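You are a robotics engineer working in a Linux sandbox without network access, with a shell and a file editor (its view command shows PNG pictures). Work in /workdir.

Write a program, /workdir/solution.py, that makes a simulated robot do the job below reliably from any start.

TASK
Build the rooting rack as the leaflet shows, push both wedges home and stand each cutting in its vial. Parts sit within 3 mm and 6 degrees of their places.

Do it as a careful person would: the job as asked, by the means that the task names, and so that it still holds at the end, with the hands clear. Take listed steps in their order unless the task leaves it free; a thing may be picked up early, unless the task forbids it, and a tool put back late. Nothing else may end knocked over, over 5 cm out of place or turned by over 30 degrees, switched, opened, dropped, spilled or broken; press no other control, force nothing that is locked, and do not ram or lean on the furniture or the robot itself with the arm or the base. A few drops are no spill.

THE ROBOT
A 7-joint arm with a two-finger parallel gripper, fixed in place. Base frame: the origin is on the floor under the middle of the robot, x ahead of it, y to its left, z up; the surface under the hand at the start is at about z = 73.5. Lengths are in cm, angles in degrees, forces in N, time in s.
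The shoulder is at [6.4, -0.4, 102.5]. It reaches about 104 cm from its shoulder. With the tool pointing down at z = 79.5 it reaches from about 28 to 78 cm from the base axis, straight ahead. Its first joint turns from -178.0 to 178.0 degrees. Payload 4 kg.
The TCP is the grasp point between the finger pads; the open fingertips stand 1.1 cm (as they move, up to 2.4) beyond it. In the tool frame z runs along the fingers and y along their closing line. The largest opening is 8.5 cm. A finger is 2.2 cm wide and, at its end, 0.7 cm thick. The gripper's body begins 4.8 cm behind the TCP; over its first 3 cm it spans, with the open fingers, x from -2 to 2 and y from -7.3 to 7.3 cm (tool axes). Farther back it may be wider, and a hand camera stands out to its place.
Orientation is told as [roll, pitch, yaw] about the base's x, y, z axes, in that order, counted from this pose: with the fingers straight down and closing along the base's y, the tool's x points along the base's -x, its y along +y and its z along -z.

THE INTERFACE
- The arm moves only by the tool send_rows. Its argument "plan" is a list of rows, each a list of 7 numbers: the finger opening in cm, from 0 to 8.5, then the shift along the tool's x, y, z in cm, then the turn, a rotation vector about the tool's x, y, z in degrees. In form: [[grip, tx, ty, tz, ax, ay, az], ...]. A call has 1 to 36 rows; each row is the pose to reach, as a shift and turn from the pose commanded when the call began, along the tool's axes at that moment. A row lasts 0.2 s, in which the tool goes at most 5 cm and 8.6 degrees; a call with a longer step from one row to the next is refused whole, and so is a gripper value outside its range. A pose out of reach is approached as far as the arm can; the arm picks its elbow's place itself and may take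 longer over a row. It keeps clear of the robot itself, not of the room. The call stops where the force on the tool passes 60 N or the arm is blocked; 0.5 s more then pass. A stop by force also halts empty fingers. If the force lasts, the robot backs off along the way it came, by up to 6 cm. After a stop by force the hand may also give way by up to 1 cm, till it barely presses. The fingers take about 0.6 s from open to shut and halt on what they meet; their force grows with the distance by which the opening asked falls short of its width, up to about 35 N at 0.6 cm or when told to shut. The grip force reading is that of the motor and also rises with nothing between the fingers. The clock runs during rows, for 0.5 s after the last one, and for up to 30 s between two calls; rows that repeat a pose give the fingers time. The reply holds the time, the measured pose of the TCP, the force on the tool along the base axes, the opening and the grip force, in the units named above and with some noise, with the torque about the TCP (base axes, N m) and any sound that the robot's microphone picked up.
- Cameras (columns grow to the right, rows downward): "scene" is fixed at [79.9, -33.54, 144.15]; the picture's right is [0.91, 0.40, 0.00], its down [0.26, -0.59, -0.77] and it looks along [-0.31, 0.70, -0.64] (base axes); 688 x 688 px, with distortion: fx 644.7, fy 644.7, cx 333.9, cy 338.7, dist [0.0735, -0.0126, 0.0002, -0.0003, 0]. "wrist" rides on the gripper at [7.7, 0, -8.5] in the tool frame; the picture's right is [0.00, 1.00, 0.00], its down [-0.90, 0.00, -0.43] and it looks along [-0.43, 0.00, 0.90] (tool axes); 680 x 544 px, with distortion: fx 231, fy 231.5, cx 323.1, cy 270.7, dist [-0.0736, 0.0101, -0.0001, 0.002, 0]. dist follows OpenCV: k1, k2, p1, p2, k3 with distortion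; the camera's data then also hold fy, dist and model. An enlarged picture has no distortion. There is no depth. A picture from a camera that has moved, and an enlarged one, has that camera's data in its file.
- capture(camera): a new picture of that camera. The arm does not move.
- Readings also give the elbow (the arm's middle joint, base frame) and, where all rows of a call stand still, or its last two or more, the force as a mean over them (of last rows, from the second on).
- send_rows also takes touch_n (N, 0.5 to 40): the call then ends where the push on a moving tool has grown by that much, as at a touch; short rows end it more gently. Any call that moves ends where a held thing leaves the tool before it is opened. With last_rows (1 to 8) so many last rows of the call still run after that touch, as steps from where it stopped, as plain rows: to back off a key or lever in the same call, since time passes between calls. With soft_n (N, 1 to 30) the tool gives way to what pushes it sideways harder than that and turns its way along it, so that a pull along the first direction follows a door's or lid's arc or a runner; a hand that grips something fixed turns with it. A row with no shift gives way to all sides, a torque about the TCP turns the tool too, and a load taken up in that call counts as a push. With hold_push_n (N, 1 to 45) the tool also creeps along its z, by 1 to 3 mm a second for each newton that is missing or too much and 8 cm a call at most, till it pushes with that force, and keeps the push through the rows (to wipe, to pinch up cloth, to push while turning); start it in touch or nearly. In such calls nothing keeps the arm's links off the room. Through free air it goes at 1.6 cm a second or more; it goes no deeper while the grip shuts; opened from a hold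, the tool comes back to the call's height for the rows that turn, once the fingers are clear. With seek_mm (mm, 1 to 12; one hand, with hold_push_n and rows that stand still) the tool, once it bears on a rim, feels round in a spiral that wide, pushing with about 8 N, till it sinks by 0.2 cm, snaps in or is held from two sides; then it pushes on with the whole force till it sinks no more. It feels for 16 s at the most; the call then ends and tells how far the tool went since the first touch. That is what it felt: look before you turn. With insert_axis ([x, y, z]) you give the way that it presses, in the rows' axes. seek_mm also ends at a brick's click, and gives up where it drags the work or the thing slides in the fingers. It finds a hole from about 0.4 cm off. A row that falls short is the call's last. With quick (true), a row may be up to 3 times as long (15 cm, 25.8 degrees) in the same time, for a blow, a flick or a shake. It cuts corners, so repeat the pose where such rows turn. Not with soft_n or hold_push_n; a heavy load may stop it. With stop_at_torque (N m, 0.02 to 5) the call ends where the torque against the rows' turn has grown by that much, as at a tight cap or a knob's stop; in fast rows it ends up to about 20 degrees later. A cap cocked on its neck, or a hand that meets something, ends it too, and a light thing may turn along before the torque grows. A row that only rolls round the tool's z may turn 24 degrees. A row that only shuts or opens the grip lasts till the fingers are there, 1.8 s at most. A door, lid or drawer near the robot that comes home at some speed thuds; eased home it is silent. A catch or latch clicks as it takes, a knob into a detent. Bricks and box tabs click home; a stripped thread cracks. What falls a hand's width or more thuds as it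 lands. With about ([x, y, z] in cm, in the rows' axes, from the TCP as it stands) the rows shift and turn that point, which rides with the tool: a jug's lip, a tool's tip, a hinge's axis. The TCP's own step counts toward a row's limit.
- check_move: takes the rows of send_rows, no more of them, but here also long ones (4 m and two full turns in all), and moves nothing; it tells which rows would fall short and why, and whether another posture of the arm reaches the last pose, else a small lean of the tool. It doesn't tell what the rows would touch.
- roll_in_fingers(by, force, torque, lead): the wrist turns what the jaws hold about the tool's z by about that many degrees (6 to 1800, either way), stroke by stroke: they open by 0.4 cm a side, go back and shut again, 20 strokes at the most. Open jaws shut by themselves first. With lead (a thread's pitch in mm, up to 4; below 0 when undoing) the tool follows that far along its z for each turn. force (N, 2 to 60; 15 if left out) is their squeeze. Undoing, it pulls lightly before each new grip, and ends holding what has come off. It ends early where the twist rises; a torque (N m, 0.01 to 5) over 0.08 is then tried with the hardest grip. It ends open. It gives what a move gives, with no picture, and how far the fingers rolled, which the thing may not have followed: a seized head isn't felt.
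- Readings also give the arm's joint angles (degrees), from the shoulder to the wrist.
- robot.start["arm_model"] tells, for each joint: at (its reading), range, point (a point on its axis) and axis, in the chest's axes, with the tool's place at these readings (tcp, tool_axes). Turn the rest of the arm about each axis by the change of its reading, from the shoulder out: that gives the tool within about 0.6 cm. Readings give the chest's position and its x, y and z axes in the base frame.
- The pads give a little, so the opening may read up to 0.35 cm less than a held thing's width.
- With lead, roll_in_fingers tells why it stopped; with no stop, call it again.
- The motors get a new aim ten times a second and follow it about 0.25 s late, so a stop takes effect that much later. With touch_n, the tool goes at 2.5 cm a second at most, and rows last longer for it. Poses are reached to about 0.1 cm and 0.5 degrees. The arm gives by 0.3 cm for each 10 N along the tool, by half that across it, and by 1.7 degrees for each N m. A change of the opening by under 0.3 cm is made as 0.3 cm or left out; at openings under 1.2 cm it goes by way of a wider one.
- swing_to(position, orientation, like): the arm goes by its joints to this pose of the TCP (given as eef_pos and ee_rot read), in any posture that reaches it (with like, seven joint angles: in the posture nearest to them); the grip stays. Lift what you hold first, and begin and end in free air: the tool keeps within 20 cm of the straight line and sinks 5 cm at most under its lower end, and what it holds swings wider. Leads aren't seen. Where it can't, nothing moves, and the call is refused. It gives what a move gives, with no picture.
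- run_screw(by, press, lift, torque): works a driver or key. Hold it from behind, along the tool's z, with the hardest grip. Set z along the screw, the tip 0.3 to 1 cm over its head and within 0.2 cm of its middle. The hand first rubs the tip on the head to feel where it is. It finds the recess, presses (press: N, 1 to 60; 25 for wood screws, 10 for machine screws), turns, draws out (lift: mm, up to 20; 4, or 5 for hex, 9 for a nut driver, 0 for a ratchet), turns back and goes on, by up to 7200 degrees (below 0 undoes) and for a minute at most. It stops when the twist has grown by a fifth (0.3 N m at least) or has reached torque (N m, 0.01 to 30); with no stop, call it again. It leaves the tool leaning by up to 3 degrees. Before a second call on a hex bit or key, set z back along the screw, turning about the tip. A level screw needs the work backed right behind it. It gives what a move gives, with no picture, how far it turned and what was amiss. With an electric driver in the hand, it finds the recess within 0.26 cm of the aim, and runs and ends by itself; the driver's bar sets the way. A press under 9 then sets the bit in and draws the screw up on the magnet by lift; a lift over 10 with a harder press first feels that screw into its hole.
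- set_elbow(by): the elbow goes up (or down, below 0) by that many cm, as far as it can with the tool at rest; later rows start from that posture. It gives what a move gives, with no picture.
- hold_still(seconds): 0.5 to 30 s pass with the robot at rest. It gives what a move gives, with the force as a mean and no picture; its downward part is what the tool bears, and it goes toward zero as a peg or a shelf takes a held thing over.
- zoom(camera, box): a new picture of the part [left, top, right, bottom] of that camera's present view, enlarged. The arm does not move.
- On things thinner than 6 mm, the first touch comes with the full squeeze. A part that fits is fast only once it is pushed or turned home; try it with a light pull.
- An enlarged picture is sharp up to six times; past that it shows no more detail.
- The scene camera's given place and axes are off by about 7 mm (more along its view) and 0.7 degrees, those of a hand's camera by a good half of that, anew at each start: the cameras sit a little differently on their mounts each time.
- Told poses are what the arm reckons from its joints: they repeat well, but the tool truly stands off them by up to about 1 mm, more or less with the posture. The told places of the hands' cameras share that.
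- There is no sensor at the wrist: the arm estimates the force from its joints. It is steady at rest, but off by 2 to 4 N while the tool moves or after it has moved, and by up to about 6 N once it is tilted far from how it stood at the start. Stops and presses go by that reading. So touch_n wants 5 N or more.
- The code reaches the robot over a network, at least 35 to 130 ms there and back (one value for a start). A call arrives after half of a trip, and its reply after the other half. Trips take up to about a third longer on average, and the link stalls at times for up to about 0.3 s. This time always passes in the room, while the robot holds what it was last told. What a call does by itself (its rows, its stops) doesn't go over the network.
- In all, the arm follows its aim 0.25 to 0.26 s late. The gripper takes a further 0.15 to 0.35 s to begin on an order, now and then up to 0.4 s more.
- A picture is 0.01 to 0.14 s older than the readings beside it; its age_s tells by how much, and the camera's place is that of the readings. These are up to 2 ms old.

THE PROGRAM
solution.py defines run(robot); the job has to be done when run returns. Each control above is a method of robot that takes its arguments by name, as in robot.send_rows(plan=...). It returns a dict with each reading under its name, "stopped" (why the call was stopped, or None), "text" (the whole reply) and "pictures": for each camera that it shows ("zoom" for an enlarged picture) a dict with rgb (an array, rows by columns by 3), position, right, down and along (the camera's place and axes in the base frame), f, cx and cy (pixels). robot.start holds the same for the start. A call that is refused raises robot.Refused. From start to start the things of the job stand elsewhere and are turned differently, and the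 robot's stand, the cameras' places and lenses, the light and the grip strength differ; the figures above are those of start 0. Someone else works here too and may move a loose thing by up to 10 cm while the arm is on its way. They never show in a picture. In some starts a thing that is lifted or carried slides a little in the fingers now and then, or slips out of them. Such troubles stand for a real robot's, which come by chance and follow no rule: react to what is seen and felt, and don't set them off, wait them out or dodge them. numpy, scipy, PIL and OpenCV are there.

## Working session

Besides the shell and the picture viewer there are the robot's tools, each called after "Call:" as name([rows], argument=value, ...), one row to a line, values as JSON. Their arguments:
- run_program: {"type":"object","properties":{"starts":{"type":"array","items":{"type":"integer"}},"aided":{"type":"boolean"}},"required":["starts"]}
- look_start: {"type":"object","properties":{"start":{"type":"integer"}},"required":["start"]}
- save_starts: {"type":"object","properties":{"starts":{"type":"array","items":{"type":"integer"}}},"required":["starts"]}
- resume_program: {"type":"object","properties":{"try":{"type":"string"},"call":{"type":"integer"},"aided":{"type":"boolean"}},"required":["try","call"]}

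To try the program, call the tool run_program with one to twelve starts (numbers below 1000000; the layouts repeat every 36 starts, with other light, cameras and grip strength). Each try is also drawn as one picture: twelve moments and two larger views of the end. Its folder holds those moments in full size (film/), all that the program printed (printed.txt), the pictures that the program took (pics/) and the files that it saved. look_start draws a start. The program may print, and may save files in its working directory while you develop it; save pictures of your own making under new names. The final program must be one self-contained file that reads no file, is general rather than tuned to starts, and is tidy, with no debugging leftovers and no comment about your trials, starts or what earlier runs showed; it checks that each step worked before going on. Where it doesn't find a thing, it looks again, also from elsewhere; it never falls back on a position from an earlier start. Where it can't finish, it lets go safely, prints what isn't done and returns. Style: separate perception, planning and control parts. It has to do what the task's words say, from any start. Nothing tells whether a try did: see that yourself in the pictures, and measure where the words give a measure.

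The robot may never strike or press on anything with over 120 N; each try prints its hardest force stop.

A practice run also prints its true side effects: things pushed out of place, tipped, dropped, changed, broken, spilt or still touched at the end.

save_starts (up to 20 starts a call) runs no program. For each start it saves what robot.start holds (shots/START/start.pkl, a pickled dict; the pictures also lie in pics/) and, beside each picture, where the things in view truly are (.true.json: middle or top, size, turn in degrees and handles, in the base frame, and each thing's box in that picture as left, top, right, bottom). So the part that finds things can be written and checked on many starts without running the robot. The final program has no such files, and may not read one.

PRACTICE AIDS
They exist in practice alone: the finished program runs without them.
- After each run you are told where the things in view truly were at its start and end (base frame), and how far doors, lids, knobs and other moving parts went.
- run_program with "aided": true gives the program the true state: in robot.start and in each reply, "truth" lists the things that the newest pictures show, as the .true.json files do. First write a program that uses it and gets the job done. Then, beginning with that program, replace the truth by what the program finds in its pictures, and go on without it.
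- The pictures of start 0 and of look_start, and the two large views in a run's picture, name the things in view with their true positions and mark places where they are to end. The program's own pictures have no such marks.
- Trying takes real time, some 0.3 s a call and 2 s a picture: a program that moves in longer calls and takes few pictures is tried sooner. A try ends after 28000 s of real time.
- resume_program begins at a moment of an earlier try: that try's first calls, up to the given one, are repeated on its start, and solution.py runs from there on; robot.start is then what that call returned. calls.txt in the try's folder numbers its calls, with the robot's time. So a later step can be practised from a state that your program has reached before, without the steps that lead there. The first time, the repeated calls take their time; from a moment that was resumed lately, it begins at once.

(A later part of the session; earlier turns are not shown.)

View /workdir/view/sc1.png

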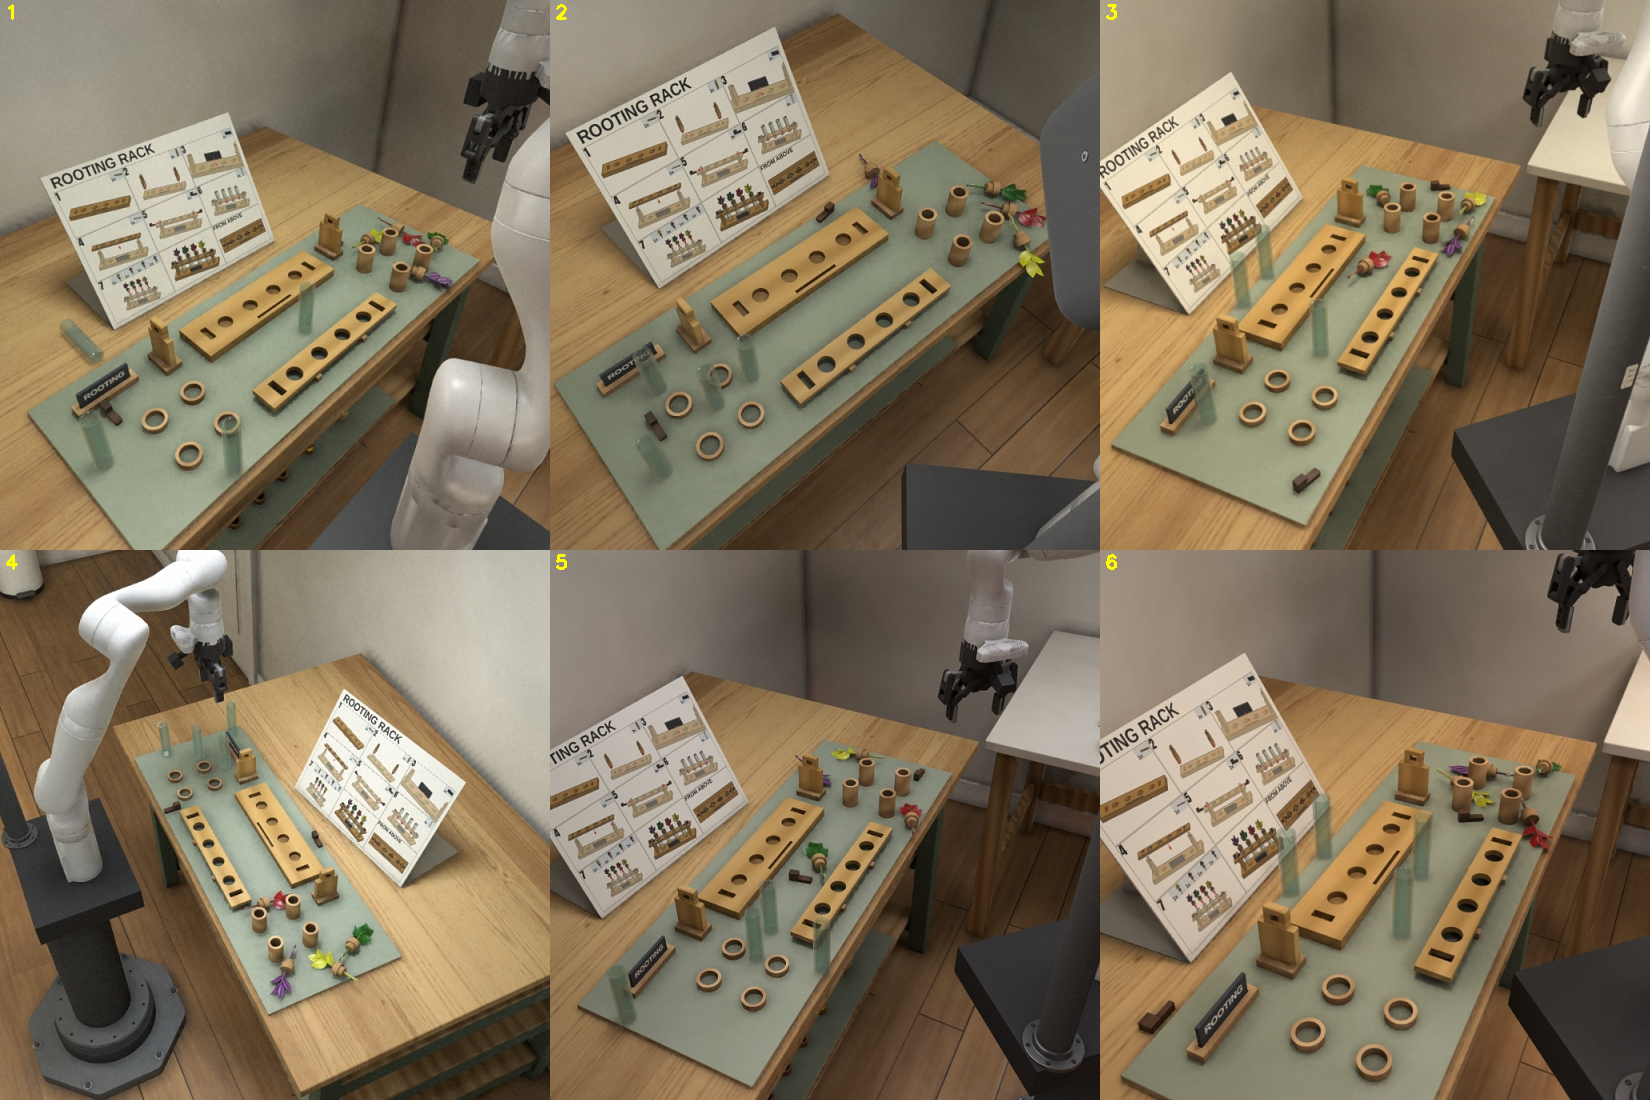

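View /workdir/view/sc7.png

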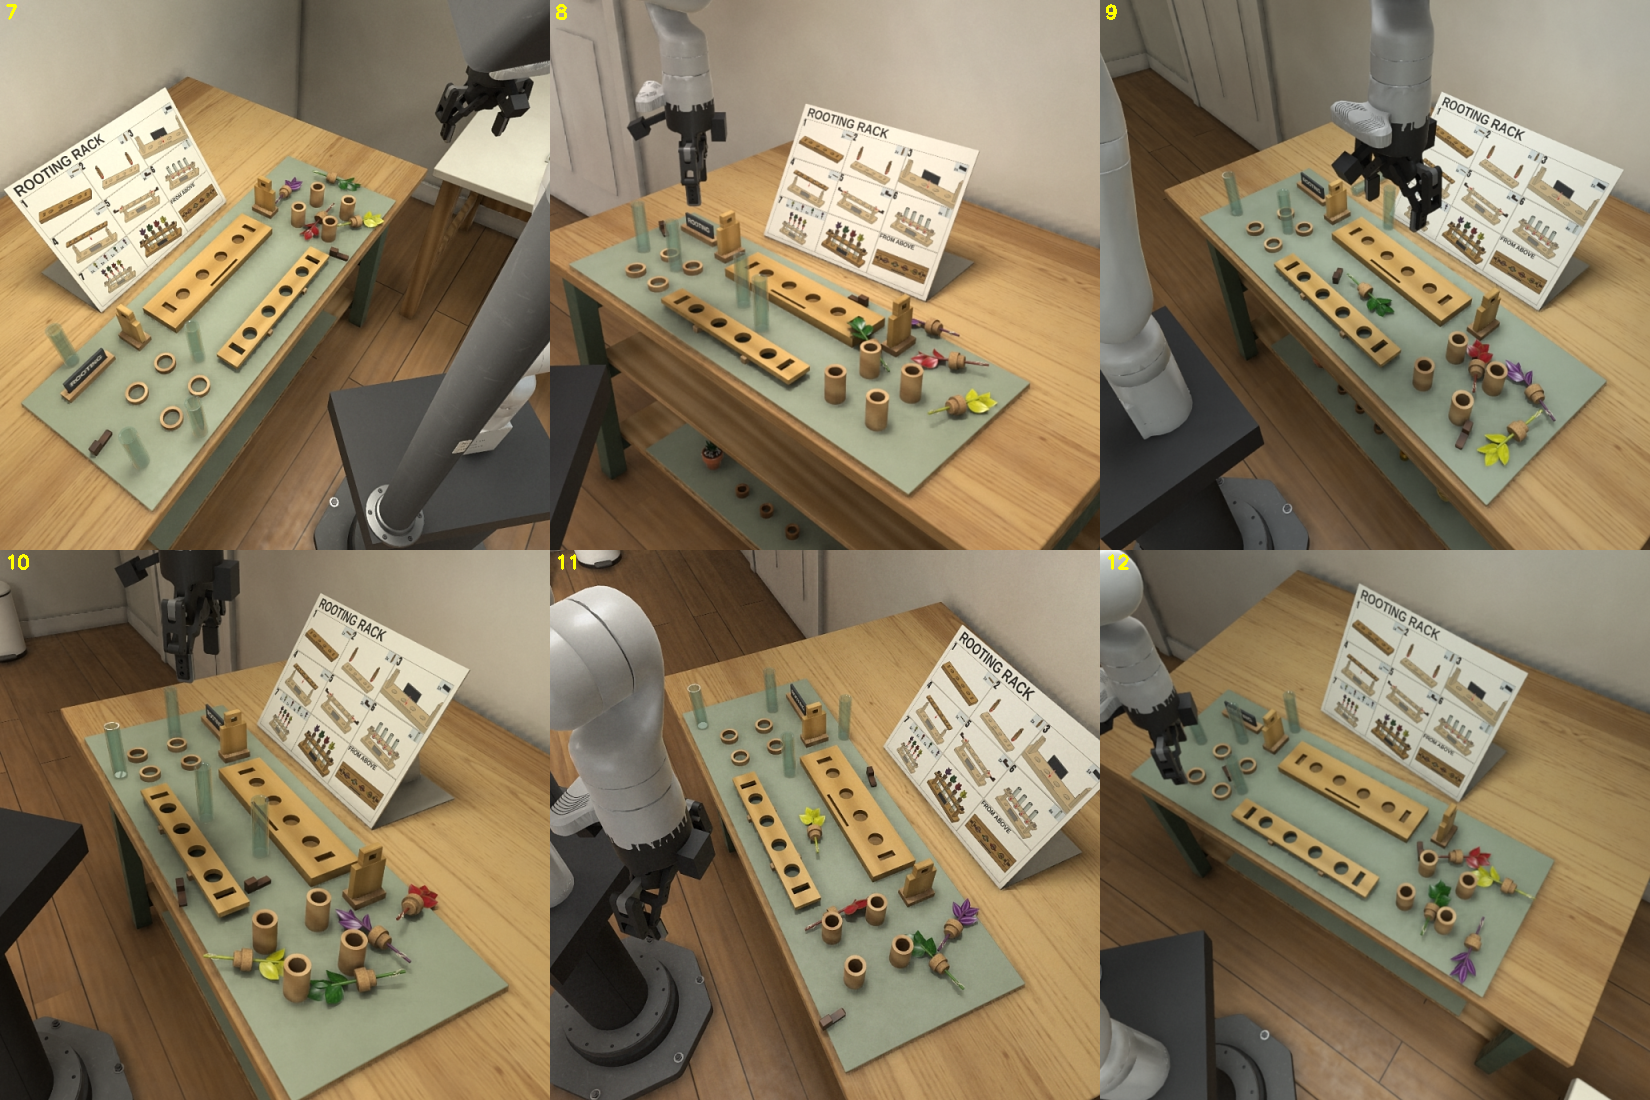

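View /workdir/view/sc13.png

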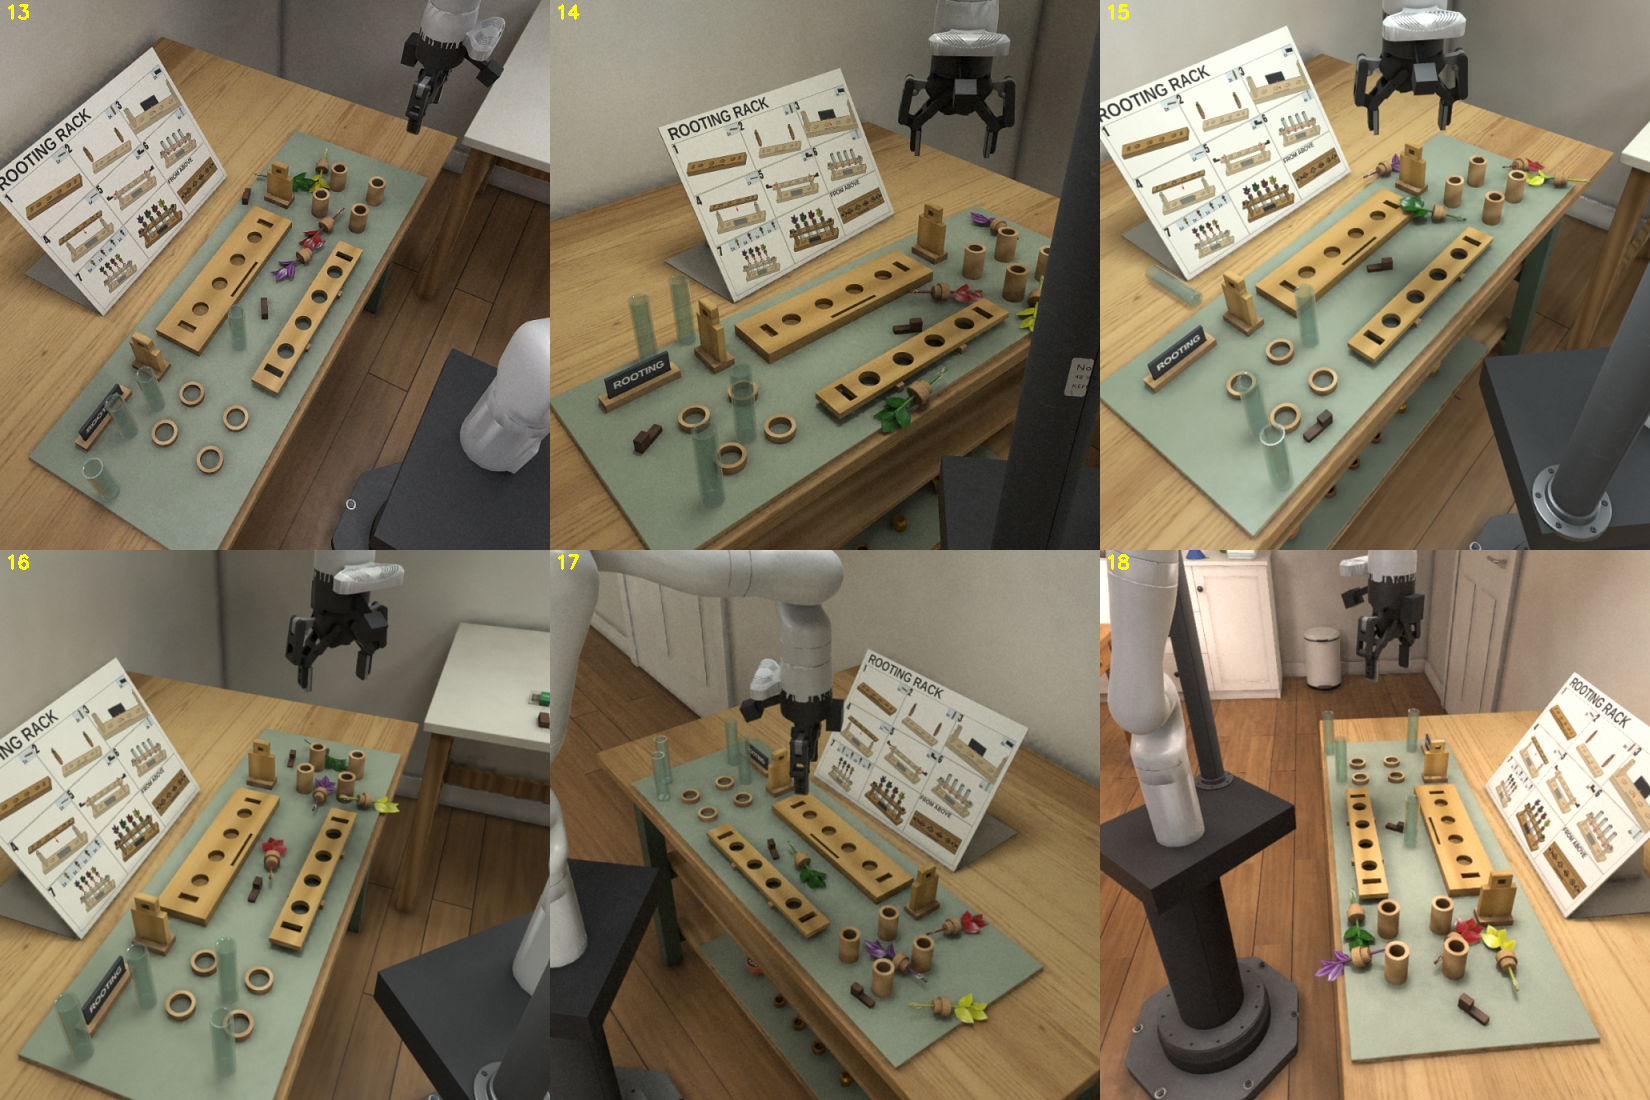

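```bash
cd /workdir; cat > dev/tab.py <<'EOF'
import json, numpy as np, pickle, sys
def things(s):
    out={}
    T=[]
    for c in ('scene','wrist'):
        for t in json.load(open(f'shots/{s}/pics/000_{c}.true.json'))['things']:
            k=(t['name'],tuple(t['centre']))
            if k not in out: out[k]=1; T.append(t)
    return T
if __name__=='__main__':
  for s in range(26):
    T=things(s)
    st=pickle.load(open(f'shots/{s}/start.pkl','rb'))
    b=[t for t in T if t['name']=='rooting rack base'][0]
    a=np.radians(b['yaw']); R=np.array([[np.cos(a),np.sin(a)],[-np.sin(a),np.cos(a)]]); c=np.array(b['centre'][:2])
    f=lambda p:(R@(np.array(p[:2])-c)).round(1).tolist()
    print(s,'base',b['centre'],b['yaw'],'robot',f([0,0]),'chest',st['chest position'],'eef',st['eef_pos'],st['ee_rot'],'cam',f(st['pictures']['scene']['position']),round(st['pictures']['scene']['position'][2]), len(T))
    if len(sys.argv)>1:
      line=''
      for t in sorted(T,key=lambda t:t['name']):
        if sys.argv[1]=='fix' and t['name'] in('side cheek','top rail','slate sign','work board') or sys.argv[1]=='loose' and t['name'] not in('side cheek','top rail','slate sign','work board','rooting rack base'):
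          line+=f" {t['name'].split()[-1][:3] if 'cut' not in t['name'] else t['name'][:4]}{f(t['centre'])}z{t['centre'][2]-b['centre'][2]+1:.1f},y{(t['yaw']-b['yaw']+180)%360-180:.0f},t{t['tilt']}"
      print('   ',line.replace(', ',','))
EOF
python3 dev/tab.py fix | head -24;  python3 dev/tab.py loose
```

```text
0 base [52.8, 43.6, 75.4] -45.0 robot [-6.5, -68.2] chest [0.01, -0.01, 102.48] eef [34.36, 30.49, 108.84] [0.0, 0.0, 0.0] cam [73.7, -35.4] 144 16
     che[-22.6,1.5]z5.2,y0,t0 che[22.6,1.5]z5.2,y0,t0 sig[-33.4,2.5]z2.4,y0,t0 rai[0.0,-17.5]z1.7,y0,t0 boa[0.0,-7.2]z2.2,y0,t0
0 base [52.8, 43.6, 75.4] -45.0 robot [-6.5, -68.2] chest [0.01, -0.01, 102.48] eef [34.36, 30.49, 108.84] [0.0, 0.0, 0.0] cam [73.7, -35.4] 144 16
     cole[37.7,-21.8]z1.4,y159,t98 wed[-25.7,-12.2]z1.0,y9,t0 wed[-17.5,-8.6]z1.0,y2,t0 phil[39.3,-9.8]z1.4,y-17,t98 poth[-1.8,-9.3]z1.4,y58,t98 via[-33.4,-0.6]z5.5,y-91,t0 via[-39.7,16.1]z0.5,y-179,t90 via[-40.5,-3.6]z5.5,y-109,t0 via[-29.6,-19.2]z5.5,y18,t0 trad[29.2,2.5]z1.4,y43,t93Traceback (most recent call last):
  File "/workdir/dev/tab.py", line 14, in <module>
    b=[t for t in T if t['name']=='rooting rack base'][0]
      ~~~~~~~~~~~~~~~~~~~~~~~~~~~~~~~~~~~~~~~~~~~~~~~~^^^
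IndexError: list index out of range
Traceback (most recent call last):
  File "/workdir/dev/tab.py", line 14, in <module>
    b=[t for t in T if t['name']=='rooting rack base'][0]
      ~~~~~~~~~~~~~~~~~~~~~~~~~~~~~~~~~~~~~~~~~~~~~~~~^^^
IndexError: list index out of range
```

```bash
cd /workdir; python3 - <<'EOF'
import sys; sys.path.insert(0,'dev')
from tab import things
for s in (1,2):
    for t in things(s): print(s,t)
EOF
```

```text
1 {'name': 'side cheek', 'centre': [54.6, 6.0, 79.6], 'size': [1.2, 5.4, 9.9], 'yaw': -90.0, 'tilt': 0, 'foot_top_z': [74.6, 84.5], 'box': [185, 394, 221, 459]}
1 {'name': 'locking wedge', 'centre': [51.6, 18.6, 75.4], 'size': [4.4, 1.2, 2.0], 'yaw': -178.0, 'tilt': 0, 'foot_top_z': [74.4, 76.4], 'box': [123, 499, 154, 533]}
1 {'name': 'side cheek', 'centre': [54.7, -39.0, 79.6], 'size': [1.2, 5.4, 9.9], 'yaw': -90.0, 'tilt': 0, 'foot_top_z': [74.6, 84.5], 'box': [398, 264, 428, 318]}
1 {'name': 'locking wedge', 'centre': [56.2, -42.7, 75.4], 'size': [4.4, 1.2, 2.0], 'yaw': -164.0, 'tilt': 0, 'foot_top_z': [74.4, 76.4]}
1 {'name': 'top rail', 'centre': [35.7, -16.5, 76.1], 'size': [34.0, 5.0, 1.0], 'yaw': -90.0, 'tilt': 0, 'foot_top_z': [75.6, 76.6], 'box': [316, 365, 497, 516]}
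1 {'name': 'rooting vial', 'centre': [31.1, 11.1, 79.9], 'size': [2.8, 2.8, 11.0], 'yaw': -141.0, 'tilt': 0, 'foot_top_z': [74.4, 85.4], 'box': [275, 520, 305, 598]}
1 {'name': 'tradescantia cutting', 'centre': [34.7, -45.6, 75.7], 'size': [5.3, 2.9, 13.2], 'yaw': 115.0, 'tilt': 103, 'foot_top_z': [72.4, 79.0], 'box': [492, 327, 568, 364]}
1 {'name': 'rooting vial', 'centre': [45.4, 23.7, 79.9], 'size': [2.8, 2.8, 11.0], 'yaw': 136.0, 'tilt': 0, 'foot_top_z': [74.4, 85.4], 'box': [97, 512, 144, 590]}
1 {'name': 'pothos cutting', 'centre': [39.1, -58.0, 75.7], 'size': [5.0, 2.9, 13.0], 'yaw': 22.0, 'tilt': 106, 'foot_top_z': [72.4, 79.0], 'box': [534, 290, 561, 314]}
1 {'name': 'rooting vial', 'centre': [69.1, 13.8, 74.9], 'size': [2.8, 2.8, 11.0], 'yaw': 89.0, 'tilt': 90, 'foot_top_z': [73.2, 76.6], 'box': [73, 399, 130, 455]}
1 {'name': 'coleus cutting', 'centre': [46.9, -55.7, 75.8], 'size': [5.0, 2.9, 13.0], 'yaw': -86.0, 'tilt': 98, 'foot_top_z': [73.3, 78.3], 'box': [471, 271, 535, 310]}
1 {'name': 'rooting vial', 'centre': [42.4, -17.2, 79.9], 'size': [2.8, 2.8, 11.0], 'yaw': -109.0, 'tilt': 0, 'foot_top_z': [74.4, 85.4], 'box': [372, 352, 394, 419]}
1 {'name': 'philodendron cutting', 'centre': [50.2, -48.3, 75.8], 'size': [5.3, 2.9, 13.2], 'yaw': -1.0, 'tilt': 98, 'foot_top_z': [73.4, 78.2], 'box': [440, 286, 479, 310]}
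1 {'name': 'slate sign', 'centre': [55.6, 17.0, 76.8], 'size': [9.0, 0.5, 4.0], 'yaw': -90.0, 'tilt': 0, 'foot_top_z': [74.8, 78.8], 'box': [94, 453, 163, 511]}
1 {'name': 'work board', 'centre': [45.9, -16.5, 76.6], 'size': [88.0, 32.5, 6.3], 'yaw': -90.0, 'tilt': 0, 'foot_top_z': [73.5, 79.8], 'box': [30, 254, 604, 698]}
2 {'name': 'side cheek', 'centre': [34.4, 57.0, 79.6], 'size': [1.2, 5.4, 9.9], 'yaw': -45.0, 'tilt': 0, 'foot_top_z': [74.6, 84.5], 'box': [156, 371, 194, 432]}
2 {'name': 'locking wedge', 'centre': [18.3, 59.3, 75.4], 'size': [4.4, 1.2, 2.0], 'yaw': -137.0, 'tilt': 0, 'foot_top_z': [74.4, 76.4], 'box': [117, 513, 147, 552]}
2 {'name': 'side cheek', 'centre': [66.2, 25.2, 79.6], 'size': [1.2, 5.4, 9.9], 'yaw': -45.0, 'tilt': 0, 'foot_top_z': [74.6, 84.5], 'box': [407, 206, 441, 266]}
2 {'name': 'locking wedge', 'centre': [63.2, 37.2, 75.4], 'size': [4.4, 1.2, 2.0], 'yaw': 144.0, 'tilt': 0, 'foot_top_z': [74.4, 76.4], 'box': [332, 252, 356, 278]}
2 {'name': 'top rail', 'centre': [36.9, 27.7, 76.1], 'size': [34.0, 5.0, 1.0], 'yaw': -45.0, 'tilt': 0, 'foot_top_z': [75.6, 76.6], 'box': [288, 335, 502, 508]}
2 {'name': 'rooting vial', 'centre': [28.2, 46.5, 79.9], 'size': [2.8, 2.8, 11.0], 'yaw': 73.0, 'tilt': 0, 'foot_top_z': [74.4, 85.4], 'box': [232, 417, 262, 478]}
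2 {'name': 'tradescantia cutting', 'centre': [74.9, 28.0, 75.0], 'size': [5.3, 2.9, 13.2], 'yaw': -61.0, 'tilt': 87, 'foot_top_z': [73.0, 77.1], 'box': [386, 192, 412, 234]}
2 {'name': 'rooting vial', 'centre': [24.9, 60.8, 79.9], 'size': [2.8, 2.8, 11.0], 'yaw': -147.0, 'tilt': 0, 'foot_top_z': [74.4, 85.4], 'box': [102, 433, 147, 495]}
2 {'name': 'pothos cutting', 'centre': [71.8, 3.6, 75.8], 'size': [5.0, 2.9, 13.0], 'yaw': 10.0, 'tilt': 102, 'foot_top_z': [72.6, 78.9], 'box': [520, 225, 597, 250]}
2 {'name': 'rooting vial', 'centre': [23.1, 51.2, 79.9], 'size': [2.8, 2.8, 11.0], 'yaw': 95.0, 'tilt': 0, 'foot_top_z': [74.4, 85.4], 'box': [182, 453, 219, 514]}
2 {'name': 'coleus cutting', 'centre': [66.0, 0.9, 75.8], 'size': [5.0, 2.9, 13.0], 'yaw': -9.0, 'tilt': 98, 'foot_top_z': [73.3, 78.3], 'box': [539, 252, 621, 284]}
2 {'name': 'rooting vial', 'centre': [12.2, 56.9, 79.9], 'size': [2.8, 2.8, 11.0], 'yaw': 148.0, 'tilt': 0, 'foot_top_z': [74.4, 85.4], 'box': [106, 541, 154, 600]}
2 {'name': 'philodendron cutting', 'centre': [58.0, -0.1, 75.6], 'size': [5.3, 2.9, 13.2], 'yaw': -55.0, 'tilt': 115, 'foot_top_z': [71.2, 80.0], 'box': [571, 266, 619, 347]}
2 {'name': 'slate sign', 'centre': [27.3, 65.5, 76.8], 'size': [9.0, 0.5, 4.0], 'yaw': -45.0, 'tilt': 0, 'foot_top_z': [74.8, 78.8], 'box': [60, 427, 133, 484]}
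```

```bash
cd /workdir; sed -i "s/b=\[t for t in T if t\['name'\]=='rooting rack base'\]\[0\]/b=base(T)/" dev/tab.py; python3 - <<'EOF'
s=open('dev/tab.py').read()
s=s.replace("if __name__","""def base(T):
    w=[t for t in T if t['name']=='top rail'][0]
    a=np.radians(w['yaw']); c=np.array(w['centre'])+np.array([-np.sin(a)*17.5,np.cos(a)*17.5,-0.7])
    return {'centre':c.round(2).tolist(),'yaw':w['yaw']}
if __name__""")
open('dev/tab.py','w').write(s)
EOF
python3 dev/tab.py fix | grep -v base | sort | uniq -c;  python3 dev/tab.py loose
```

```text
      1      che[-22.4,1.5]z5.2,y0,t0 che[22.6,1.5]z5.2,y0,t0 sig[-33.4,2.5]z2.4,y0,t0 rai[-0.0,-17.5]z1.7,y0,t0 boa[0.1,-7.2]z2.2,y0,t0
      3      che[-22.5,1.4]z5.2,y0,t0 che[22.5,1.5]z5.2,y0,t0 sig[-33.5,2.4]z2.4,y0,t0 rai[-0.0,-17.5]z1.7,y0,t0 boa[-0.0,-7.3]z2.2,y0,t0
      1      che[-22.5,1.5]z5.2,y0,t0 che[22.5,1.5]z5.2,y0,t0 sig[-33.4,2.5]z2.4,y0,t0 rai[-0.0,-17.5]z1.7,y0,t0 boa[0.1,-7.2]z2.2,y0,t0
      2      che[-22.5,1.5]z5.2,y0,t0 che[22.5,1.5]z5.2,y0,t0 sig[-33.5,2.4]z2.4,y0,t0 rai[-0.0,-17.5]z1.7,y0,t0
      5      che[-22.5,1.5]z5.2,y0,t0 che[22.5,1.5]z5.2,y0,t0 sig[-33.5,2.4]z2.4,y0,t0 rai[-0.0,-17.5]z1.7,y0,t0 boa[-0.0,-7.3]z2.2,y0,t0
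      1      che[-22.5,1.5]z5.2,y0,t0 che[22.5,1.5]z5.2,y0,t0 sig[-33.5,2.5]z2.4,y0,t0 rai[-0.0,-17.5]z1.7,y0,t0 boa[-0.0,-7.3]z2.2,y0,t0
      1      che[-22.5,1.5]z5.2,y0,t0 che[22.6,1.5]z5.2,y0,t0 sig[-33.4,2.5]z2.4,y0,t0 rai[-0.0,-17.5]z1.7,y0,t0
      1      che[-22.5,1.5]z5.2,y0,t0 che[22.6,1.5]z5.2,y0,t0 sig[-33.4,2.5]z2.4,y0,t0 rai[-0.0,-17.5]z1.7,y0,t0 boa[0.1,-7.2]z2.2,y0,t0
      1      che[-22.5,1.6]z5.2,y0,t0 che[22.5,1.6]z5.2,y0,t0 sig[-33.5,2.6]z2.4,y0,t0 rai[-0.0,-17.5]z1.7,y0,t0 boa[-0.0,-7.2]z2.2,y0,t0
      1      che[-22.5,1.6]z5.2,y0,t0 che[22.6,1.5]z5.2,y0,t0 sig[-33.4,2.5]z2.4,y0,t0 rai[-0.0,-17.5]z1.7,y0,t0
      1      che[-22.6,1.5]z5.2,y0,t0 che[22.5,1.5]z5.2,y0,t0 sig[-33.4,2.5]z2.4,y0,t0 rai[-0.0,-17.5]z1.7,y0,t0
      1      che[-22.6,1.5]z5.2,y0,t0 che[22.5,1.5]z5.2,y0,t0 sig[-33.5,2.4]z2.4,y0,t0 rai[-0.0,-17.5]z1.7,y0,t0
      5      che[-22.6,1.5]z5.2,y0,t0 che[22.5,1.5]z5.2,y0,t0 sig[-33.5,2.4]z2.4,y0,t0 rai[-0.0,-17.5]z1.7,y0,t0 boa[-0.1,-7.2]z2.2,y0,t0
      2      che[-22.6,1.5]z5.2,y0,t0 che[22.6,1.5]z5.2,y0,t0 sig[-33.4,2.5]z2.4,y0,t0 rai[-0.0,-17.5]z1.7,y0,t0 boa[-0.0,-7.2]z2.2,y0,t0
0 base [52.77, 43.57, 75.4] -45.0 robot [-6.5, -68.1] chest [0.01, -0.01, 102.48] eef [34.36, 30.49, 108.84] [0.0, 0.0, 0.0] cam [73.7, -35.3] 144 16
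     cole[37.7,-21.8]z1.4,y159,t98 wed[-25.7,-12.1]z1.0,y9,t0 wed[-17.5,-8.6]z1.0,y2,t0 phil[39.3,-9.7]z1.4,y-17,t98 poth[-1.8,-9.2]z1.4,y58,t98 via[-33.4,-0.6]z5.5,y-91,t0 via[-39.7,16.2]z0.5,y-179,t90 via[-40.5,-3.6]z5.5,y-109,t0 via[-29.6,-19.1]z5.5,y18,t0 trad[29.2,2.5]z1.4,y43,t93
1 base [53.2, -16.5, 75.4] -90.0 robot [-16.5, -53.2] chest [0.01, 0.0, 102.49] eef [26.21, -37.79, 107.52] [0.0, 0.0, 0.0] cam [-53.9, -54.7] 146 15
     cole[39.2,-6.3]z1.4,y4,t98 wed[-35.1,-1.6]z1.0,y-88,t0 wed[26.2,3.0]z1.0,y-74,t0 phil[31.8,-3.0]z1.4,y89,t98 poth[41.5,-14.1]z1.3,y112,t106 via[-27.6,-22.1]z5.5,y-51,t0 via[-40.2,-7.8]z5.5,y-134,t0 via[-30.3,15.9]z0.5,y179,t90 via[0.7,-10.8]z5.5,y-19,t0 trad[29.1,-18.5]z1.3,y-155,t103
2 base [49.27, 40.07, 75.4] -45.0 robot [-6.5, -63.2] chest [-0.02, 0.01, 102.49] eef [45.55, -6.09, 104.51] [0.0, 0.0, 0.0] cam [-38.1, -49.1] 162 14
     cole[39.5,-15.9]z1.4,y36,t98 wed[-35.5,-8.3]z1.0,y-92,t0 wed[11.9,7.8]z1.0,y-171,t0 phil[34.6,-22.2]z1.2,y-10,t115 poth[41.7,-9.9]z1.4,y55,t102 via[-19.4,-10.4]z5.5,y118,t0 via[-31.9,-2.6]z5.5,y-102,t0 via[-26.4,-10.6]z5.5,y140,t0 via[-38.1,-14.3]z5.5,y-167,t0 trad[26.7,9.6]z0.6,y-16,t87
3 base [56.27, 32.97, 75.4] -45.0 robot [-16.5, -63.1] chest [0.01, 0.01, 102.45] eef [52.54, -13.9, 102.99] [0.0, 0.0, 0.0] cam [-93.4, -54.4] 164 14
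     cole[9.3,-8.7]z1.4,y78,t98 wed[-37.8,-20.5]z1.0,y-19,t0 wed[41.9,-11.3]z1.0,y-57,t0 phil[37.5,-19.5]z1.4,y87,t98 poth[32.0,-1.6]z1.4,y131,t98 via[-34.2,-1.4]z5.5,y-3,t0 via[-9.3,7.7]z5.5,y52,t0 via[-14.5,-10.6]z5.5,y136,t0 via[-0.4,8.1]z5.5,y-1,t0 trad[25.5,-21.2]z1.4,y-97,t93
4 base [53.2, -11.5, 75.4] -90.0 robot [-11.5, -53.2] chest [0.01, -0.0, 102.49] eef [47.0, 11.87, 106.77] [0.0, 0.1, 0.1] cam [112.9, -55.3] 214 16
     cole[19.0,-11.7]z1.4,y178,t98 wed[6.4,7.9]z1.0,y-3,t0 wed[-20.0,-21.0]z1.0,y-91,t0 phil[40.6,-6.2]z1.4,y-66,t98 poth[37.1,0.9]z1.4,y-151,t98 via[-41.0,-14.7]z5.5,y-165,t0 via[-35.8,-7.1]z5.5,y77,t0 via[-41.2,5.4]z5.5,y95,t0 via[-29.1,-2.0]z5.5,y107,t0 trad[37.1,-16.1]z1.4,y45,t93
5 base [49.27, 47.17, 75.4] -45.0 robot [-1.5, -68.2] chest [0.0, -0.01, 102.47] eef [48.82, 4.98, 99.43] [0.0, 0.0, 0.0] cam [-93.1, -60.6] 171 15
     cole[22.8,-21.8]z1.4,y114,t98 wed[-2.8,-9.5]z1.0,y-77,t0 wed[39.5,-17.3]z1.0,y0,t0 phil[39.7,-1.9]z1.4,y179,t98 poth[2.8,-10.4]z1.4,y126,t98 via[-16.5,-10.8]z5.5,y101,t0 via[-23.1,-11.8]z5.5,y-180,t0 via[-20.4,-22.9]z5.5,y-145,t0 via[-42.4,-0.0]z5.5,y76,t0 trad[29.1,4.6]z1.4,y-29,t93
6 base [42.17, 32.97, 75.4] -45.0 robot [-6.5, -53.1] chest [-0.01, 0.01, 102.49] eef [45.9, -2.98, 108.59] [-0.1, 0.0, 0.1] cam [-73.2, -35.8] 140 14
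     cole[22.7,-20.1]z1.4,y-55,t99 wed[-35.8,10.9]z-0.3,y1,t90 wed[20.5,-10.3]z1.0,y-57,t0 phil[28.5,-6.3]z1.4,y-18,t98 poth[42.4,-17.9]z1.3,y87,t108 via[2.4,-8.2]z5.5,y175,t0 via[-10.5,-10.5]z5.5,y-134,t0 via[0.6,7.9]z5.5,y77,t0 via[-9.5,8.0]z5.5,y-157,t0 trad[35.6,-7.6]z1.4,y-180,t93
7 base [49.27, 40.07, 75.4] -45.0 robot [-6.5, -63.2] chest [0.01, 0.0, 102.47] eef [45.15, -8.75, 106.91] [0.0, 0.0, 0.0] cam [-51.4, -52.6] 162 14
     cole[25.9,-11.8]z1.4,y-94,t96 wed[-40.9,-8.9]z1.0,y8,t0 wed[19.5,-21.2]z1.0,y-80,t0 phil[31.3,-20.0]z1.4,y59,t98 poth[41.3,-7.7]z1.4,y16,t98 via[-29.7,-21.5]z5.5,y158,t0 via[-39.3,-16.6]z5.5,y-59,t0 via[-18.7,-11.7]z5.5,y39,t0 via[-33.0,7.9]z5.5,y12,t0 trad[30.8,0.5]z1.4,y99,t97
8 base [49.27, 40.07, 75.4] -45.0 robot [-6.5, -63.2] chest [0.01, 0.0, 102.48] eef [32.57, 32.45, 102.02] [0.1, 0.0, 0.0] cam [83.9, -84.1] 154 16
     cole[32.0,3.1]z1.4,y-70,t98 wed[-40.7,-1.9]z1.0,y-22,t0 wed[8.5,6.8]z1.0,y-179,t0 phil[39.7,-4.6]z1.4,y164,t98 poth[19.8,-3.2]z1.7,y72,t78 via[-6.5,-8.9]z5.5,y-64,t0 via[-26.3,-9.6]z5.5,y147,t0 via[1.6,-11.7]z5.5,y33,t0 via[-37.5,-9.6]z5.5,y-135,t0 trad[23.5,8.8]z1.3,y-96,t99
9 base [58.2, -1.5, 75.4] -90.0 robot [-1.5, -58.2] chest [-0.01, 0.02, 102.48] eef [42.58, -15.56, 107.45] [0.0, 0.0, 0.0] cam [55.2, -56.0] 152 16
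     cole[27.7,-6.5]z1.4,y-147,t98 wed[-6.6,-11.0]z1.0,y127,t0 wed[34.9,-18.3]z1.0,y-72,t0 phil[39.9,-12.7]z1.4,y-6,t98 poth[2.2,-10.0]z1.4,y93,t98 via[-39.4,-15.9]z5.5,y165,t0 via[-27.7,16.2]z0.5,y2,t90 via[-25.9,-10.4]z5.5,y179,t0 via[-11.8,8.3]z5.5,y94,t0 trad[36.7,-3.3]z1.4,y-112,t93
10 base [49.27, 32.97, 75.4] -45.0 robot [-11.5, -58.2] chest [0.0, 0.01, 102.48] eef [40.27, 22.06, 107.38] [0.0, 0.0, 0.2] cam [69.8, -41.1] 139 16
     cole[27.7,6.7]z1.3,y-157,t107 wed[9.5,-22.7]z1.0,y-16,t0 wed[12.9,-11.6]z1.0,y96,t0 phil[26.1,-19.1]z1.4,y152,t98 poth[35.1,-9.0]z1.4,y-21,t98 via[-6.2,-11.8]z5.5,y-154,t0 via[-35.3,-6.3]z5.5,y-104,t0 via[6.4,-7.7]z5.5,y-5,t0 via[-26.2,-21.1]z5.5,y28,t0 trad[29.7,-2.2]z1.4,y-81,t93
11 base [52.77, 36.57, 75.4] -45.0 robot [-11.5, -63.2] chest [0.02, -0.01, 102.48] eef [45.23, -8.37, 107.44] [0.0, 0.0, 0.0] cam [61.6, -36.0] 160 14
     cole[20.7,-13.5]z1.6,y176,t84 wed[-5.9,7.5]z1.0,y-12,t0 wed[36.5,-22.0]z1.0,y99,t0 phil[1.8,-9.6]z1.4,y-108,t98 poth[34.9,-2.6]z1.4,y-80,t98 via[-37.3,-20.3]z5.5,y-25,t0 via[-36.2,-3.4]z5.5,y-39,t0 via[-14.9,-7.8]z5.5,y-91,t0 via[-20.4,8.0]z5.5,y104,t0 trad[31.0,4.1]z1.4,y-150,t97
12 base [49.27, 47.17, 75.4] -45.0 robot [-1.5, -68.2] chest [-0.0, 0.01, 102.5] eef [19.95, 41.43, 100.53] [0.0, 0.0, 0.1] cam [38.8, -52.2] 166 16
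     cole[28.1,-1.8]z1.4,y127,t98 wed[-25.9,-11.4]z1.0,y153,t0 wed[20.4,-4.6]z1.0,y124,t0 phil[37.5,-2.5]z1.4,y-90,t98 poth[28.8,-14.2]z1.4,y-172,t98 via[-20.4,-13.1]z5.5,y96,t0 via[-37.5,-7.5]z5.5,y154,t0 via[-21.7,7.6]z5.5,y-88,t0 via[-29.7,-1.9]z5.5,y-25,t0 trad[38.3,-17.5]z1.4,y6,t93
13 base [58.2, -6.5, 75.4] -90.0 robot [-6.5, -58.2] chest [0.0, -0.01, 102.46] eef [36.68, -37.45, 100.15] [0.0, 0.0, 0.1] cam [-51.0, -38.0] 163 15
     cole[18.9,-10.5]z1.4,y-105,t96 wed[-3.0,-9.5]z1.0,y32,t0 wed[19.6,7.9]z1.0,y21,t0 phil[33.3,-3.0]z1.4,y-72,t98 poth[27.1,2.8]z1.4,y17,t91 via[-33.3,-2.2]z5.5,y104,t0 via[-27.6,-3.3]z5.5,y113,t0 via[-11.5,-9.3]z5.5,y60,t0 via[-41.9,-5.5]z5.5,y149,t0 trad[9.6,-10.0]z1.4,y-112,t93
14 base [45.67, 36.47, 75.4] -45.0 robot [-6.5, -58.1] chest [-0.02, 0.0, 102.49] eef [44.48, 21.46, 102.66] [0.0, 0.0, 0.0] cam [-58.2, -67.3] 139 16
     cole[14.7,-9.6]z1.4,y61,t98 wed[-37.0,-6.5]z1.0,y28,t0 wed[3.7,-11.5]z1.0,y148,t0 phil[23.1,-20.6]z1.4,y-59,t100 poth[-6.9,-23.1]z1.4,y-87,t102 via[-29.9,7.2]z5.5,y79,t0 via[-23.3,8.1]z5.5,y33,t0 via[-35.5,-19.3]z5.5,y171,t0 via[-27.2,-13.7]z5.5,y63,t0 trad[38.4,-0.2]z1.4,y165,t93
15 base [42.17, 40.07, 75.4] -45.0 robot [-1.5, -58.2] chest [-0.01, -0.01, 102.48] eef [35.56, 30.76, 102.61] [0.0, 0.0, 0.0] cam [-57.1, -51.7] 143 16
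     cole[41.6,-12.8]z1.3,y75,t108 wed[-29.4,-20.3]z1.0,y173,t0 wed[0.1,-7.8]z1.0,y138,t0 phil[41.0,-19.9]z1.4,y-165,t98 poth[17.0,-7.1]z1.7,y29,t78 via[-24.4,16.1]z0.5,y-178,t90 via[-33.9,-14.2]z5.5,y10,t0 via[-19.0,-9.2]z5.5,y132,t0 via[-37.3,-21.7]z5.5,y149,t0 trad[24.3,8.6]z1.4,y79,t93
16 base [49.27, 32.97, 75.4] -45.0 robot [-11.5, -58.2] chest [-0.01, 0.02, 102.47] eef [42.76, 16.85, 107.97] [0.0, 0.1, 0.1] cam [-70.3, -35.7] 145 16
     cole[0.7,-9.0]z1.4,y106,t98 wed[-7.5,-9.0]z1.0,y-177,t0 wed[32.0,-1.7]z1.0,y-171,t0 phil[22.7,-21.2]z1.3,y28,t105 poth[35.8,-8.3]z1.4,y-26,t98 via[-36.6,-16.6]z5.5,y-153,t0 via[-41.1,1.2]z5.5,y98,t0 via[-27.0,-12.8]z5.5,y-165,t0 via[-31.8,-2.6]z5.5,y128,t0 trad[22.0,-11.6]z1.4,y91,t93
17 base [49.27, 32.97, 75.4] -45.0 robot [-11.5, -58.2] chest [0.01, 0.01, 102.49] eef [45.87, 14.2, 104.95] [0.0, 0.0, 0.0] cam [87.7, -71.4] 170 16
     cole[29.8,2.7]z1.4,y172,t98 wed[-5.9,-11.4]z1.0,y-17,t0 wed[31.7,-19.7]z1.0,y9,t0 phil[41.4,-10.4]z1.4,y148,t100 poth[1.5,-9.4]z1.4,y84,t98 via[-39.8,-17.0]z5.5,y95,t0 via[-34.5,-20.5]z5.5,y77,t0 via[-37.5,-1.3]z5.5,y-17,t0 via[-29.6,-3.0]z5.5,y-92,t0 trad[29.5,-10.8]z1.4,y-85,t93
18 base [49.27, 32.97, 75.4] -45.0 robot [-11.5, -58.2] chest [0.01, -0.01, 102.48] eef [35.07, 29.7, 106.53] [-0.1, 0.1, 0.2] cam [78.9, -25.8] 136 16
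     cole[27.5,-5.8]z1.4,y-136,t96 wed[-3.7,-10.6]z1.0,y-123,t0 wed[39.2,-6.5]z1.0,y41,t0 phil[31.0,0.5]z1.4,y-95,t95 poth[21.8,-20.9]z1.4,y92,t98 via[-38.1,-22.5]z5.5,y-72,t0 via[1.9,-8.7]z5.5,y94,t0 via[-24.0,-20.3]z5.5,y-110,t0 via[-37.5,-1.4]z5.5,y115,t0 trad[29.2,-21.9]z1.2,y-3,t114
19 base [43.57, -52.77, 75.4] -135.0 robot [-6.5, -68.1] chest [-0.01, -0.01, 102.46] eef [36.36, -24.21, 106.9] [-0.1, 0.0, 0.1] cam [61.9, -43.8] 154 16
     cole[33.4,-12.2]z1.4,y92,t98 wed[-25.9,-0.9]z1.0,y67,t0 wed[4.3,-10.8]z1.0,y167,t0 phil[34.5,-19.0]z1.4,y-70,t98 poth[-7.6,-8.2]z1.4,y-86,t98 via[-27.0,-21.7]z5.5,y-154,t0 via[-21.0,-13.2]z5.5,y62,t0 via[-41.6,-9.9]z5.5,y155,t0 via[-9.1,8.3]z5.5,y-93,t0 trad[34.8,2.9]z1.4,y-59,t93
20 base [56.27, 40.07, 75.4] -45.0 robot [-11.5, -68.1] chest [0.01, 0.0, 102.49] eef [41.66, 14.04, 102.22] [0.1, -0.1, 0.0] cam [-63.5, -53.4] 153 16
     cole[12.3,-10.3]z1.4,y-83,t98 wed[-28.6,-21.4]z1.0,y0,t0 wed[40.3,-15.2]z1.0,y31,t0 phil[28.2,5.9]z1.4,y-125,t99 poth[32.5,-19.9]z1.4,y83,t98 via[-34.9,-20.4]z5.5,y-58,t0 via[-24.3,-11.1]z5.5,y6,t0 via[-36.3,-14.6]z5.5,y-73,t0 via[-41.8,-3.0]z5.5,y-172,t0 trad[32.5,-4.0]z1.4,y79,t93
21 base [42.17, 40.07, 75.4] -45.0 robot [-1.5, -58.2] chest [-0.01, -0.01, 102.47] eef [34.17, 29.84, 108.9] [0.0, 0.0, 0.0] cam [-58.9, -37.3] 149 16
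     cole[17.4,-12.8]z1.4,y25,t101 wed[-30.1,-11.8]z1.0,y-108,t0 wed[-4.2,-8.2]z1.0,y133,t0 phil[41.6,-13.5]z1.4,y-169,t98 poth[36.3,-20.2]z1.4,y12,t102 via[5.8,-9.9]z5.5,y25,t0 via[-31.4,15.6]z0.5,y179,t90 via[-19.8,-4.2]z5.5,y-174,t0 via[-33.2,-2.0]z5.5,y38,t0 trad[36.1,-7.0]z1.4,y-179,t93
22 base [49.27, 47.17, 75.4] -45.0 robot [-1.5, -68.2] chest [0.01, -0.01, 102.49] eef [25.59, 39.31, 98.5] [0.0, 0.0, 0.1] cam [-111.6, -56.0] 207 16
     cole[3.5,-9.3]z1.4,y122,t98 wed[-22.3,-3.7]z1.0,y-3,t0 wed[12.8,-23.4]z1.0,y166,t0 phil[40.7,-15.7]z1.4,y-58,t98 poth[36.0,-0.7]z1.4,y-162,t98 via[-36.1,-19.4]z5.5,y-1,t0 via[-38.7,-13.7]z5.5,y-13,t0 via[-30.8,6.2]z5.5,y-80,t0 via[-33.5,-2.4]z5.5,y-83,t0 trad[27.9,3.4]z1.4,y-5,t93
23 base [38.67, 43.57, 75.4] -45.0 robot [3.5, -58.2] chest [-0.0, -0.0, 102.48] eef [44.86, 10.46, 109.52] [0.0, -0.1, -0.1] cam [-52.2, -48.6] 160 14
     cole[16.8,-12.1]z1.4,y91,t103 wed[-33.5,6.4]z1.0,y-171,t0 wed[26.4,7.8]z1.0,y153,t0 phil[28.3,-14.2]z1.4,y-164,t98 poth[41.4,-11.0]z1.4,y177,t98 via[-36.4,-16.9]z5.5,y-115,t0 via[-27.2,-8.2]z5.5,y-45,t0 via[-31.8,-23.2]z5.5,y-83,t0 via[-17.0,-9.1]z5.5,y-43,t0 trad[33.8,2.4]z1.4,y150,t93
24 base [49.27, 32.97, 75.4] -45.0 robot [-11.5, -58.2] chest [0.01, 0.0, 102.47] eef [17.96, 42.35, 104.44] [0.0, 0.0, -0.1] cam [47.0, -51.2] 163 16
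     cole[19.3,-8.5]z1.5,y-135,t87 wed[-38.7,-6.8]z1.0,y57,t0 wed[-15.4,-10.6]z1.0,y-98,t0 phil[35.3,-17.1]z1.4,y156,t98 poth[32.2,-0.4]z1.4,y113,t98 via[-38.5,-13.5]z5.5,y81,t0 via[-28.8,-3.1]z5.5,y-66,t0 via[-35.4,15.3]z0.5,y1,t90 via[0.5,-9.2]z5.5,y-141,t0 trad[25.2,-20.3]z1.4,y103,t93
25 base [40.07, -49.27, 75.4] -135.0 robot [-6.5, -63.2] chest [0.01, 0.0, 102.49] eef [33.07, -29.64, 105.46] [0.0, 0.0, 0.0] cam [79.2, -90.8] 217 16
     cole[28.4,4.1]z1.4,y-28,t98 wed[-39.0,-4.7]z1.0,y170,t0 wed[-9.2,8.5]z1.0,y-29,t0 phil[20.8,-11.3]z1.4,y-100,t98 poth[40.3,-20.2]z1.4,y-142,t98 via[-6.5,-9.4]z5.5,y24,t0 via[-27.6,-21.4]z5.5,y2,t0 via[-0.9,-11.2]z5.5,y-166,t0 via[-28.0,-3.2]z5.5,y17,t0 trad[33.3,-3.3]z1.4,y44,t93
```

```bash
cd /workdir; cat > solution.py <<'EOF'
import numpy as np, time
from scipy.spatial.transform import Rotation as Rot
R0=np.diag([-1.,1,-1])
def unit(v): return np.array(v,float)/np.linalg.norm(v)
def run(robot):
    st=robot.start
    w=[t for t in st['truth'] if t['name']=='top rail'][0]
    a=np.radians(w['yaw']); B=Rot.from_euler('z',a).as_matrix(); c=np.array(w['centre'])+B@[0,17.5,-1.7]
    cur=[np.array(st['eef_pos']),Rot.from_euler('xyz',st['ee_rot'],degrees=True).as_matrix()@R0]
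    def move(p,R,g=8.5):
        p=c+B@np.array(p,float); R=B@R
        d=cur[1].T@(p-cur[0]); rv=Rot.from_matrix(cur[1].T@R).as_rotvec(degrees=True)
        n=int(max(np.linalg.norm(d)/4,np.linalg.norm(rv)/8,1))+1
        t=time.time()
        r=robot.send_rows(plan=[[g,*(d*k/n),*(rv*k/n)] for k in range(1,n+1)])
        print(time.time()-t,r['text'],list(r['pictures']),list(r)); print('want',p)
        cur[0],cur[1]=p,R
        return r
    def frame(z,x):
        z=unit(z); x=unit(np.array(x)-z*(z@x)); return np.c_[x,np.cross(z,x),z]
    def zoom(P,size,cam='wrist'):
        pic=last['pictures'][cam]
        d=c+B@np.array(P,float)-pic['position']; z=d@pic['along']
        x,y=d@pic['right']/z,d@pic['down']/z; r2=x*x+y*y; k=1+pic['dist'][0]*r2+pic['dist'][1]*r2*r2
        u,v=pic['f']*x*k+pic['cx'],pic['f']*y*k+pic['cy']; h=size/2*pic['f']/z
        t=time.time()
        r=robot.zoom(camera=cam,box=[u-h,v-h*.8,u+h,v+h*.8]); print(time.time()-t,r['text'])
    move([0,0,32],frame([0,0,-1],[0,-1,0]))
    move([0,8,26],frame([0,0.35,-1],[0,-1,0]))
    last=robot.capture(camera='wrist'); print({k:v for k,v in last['pictures']['wrist'].items() if k!='rgb'},last['text'])
    zoom([0,24,12],48)
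    for P in ([-13,19,5],[0,19,5],[13,19,5],[-13,23,11],[0,23,11],[13,23,11],[0,27,18],[13,27,18]):
        zoom(P,17)
    move([0,-4,20],frame([0,0,-1],[0,-1,0]))
    last=robot.capture(camera='wrist')
    zoom([0,0,2],40)
    zoom([-12,0,2],14); zoom([0,0,2],14); zoom([0,-17.5,2],40)
EOF
```

```text
(no output)
```

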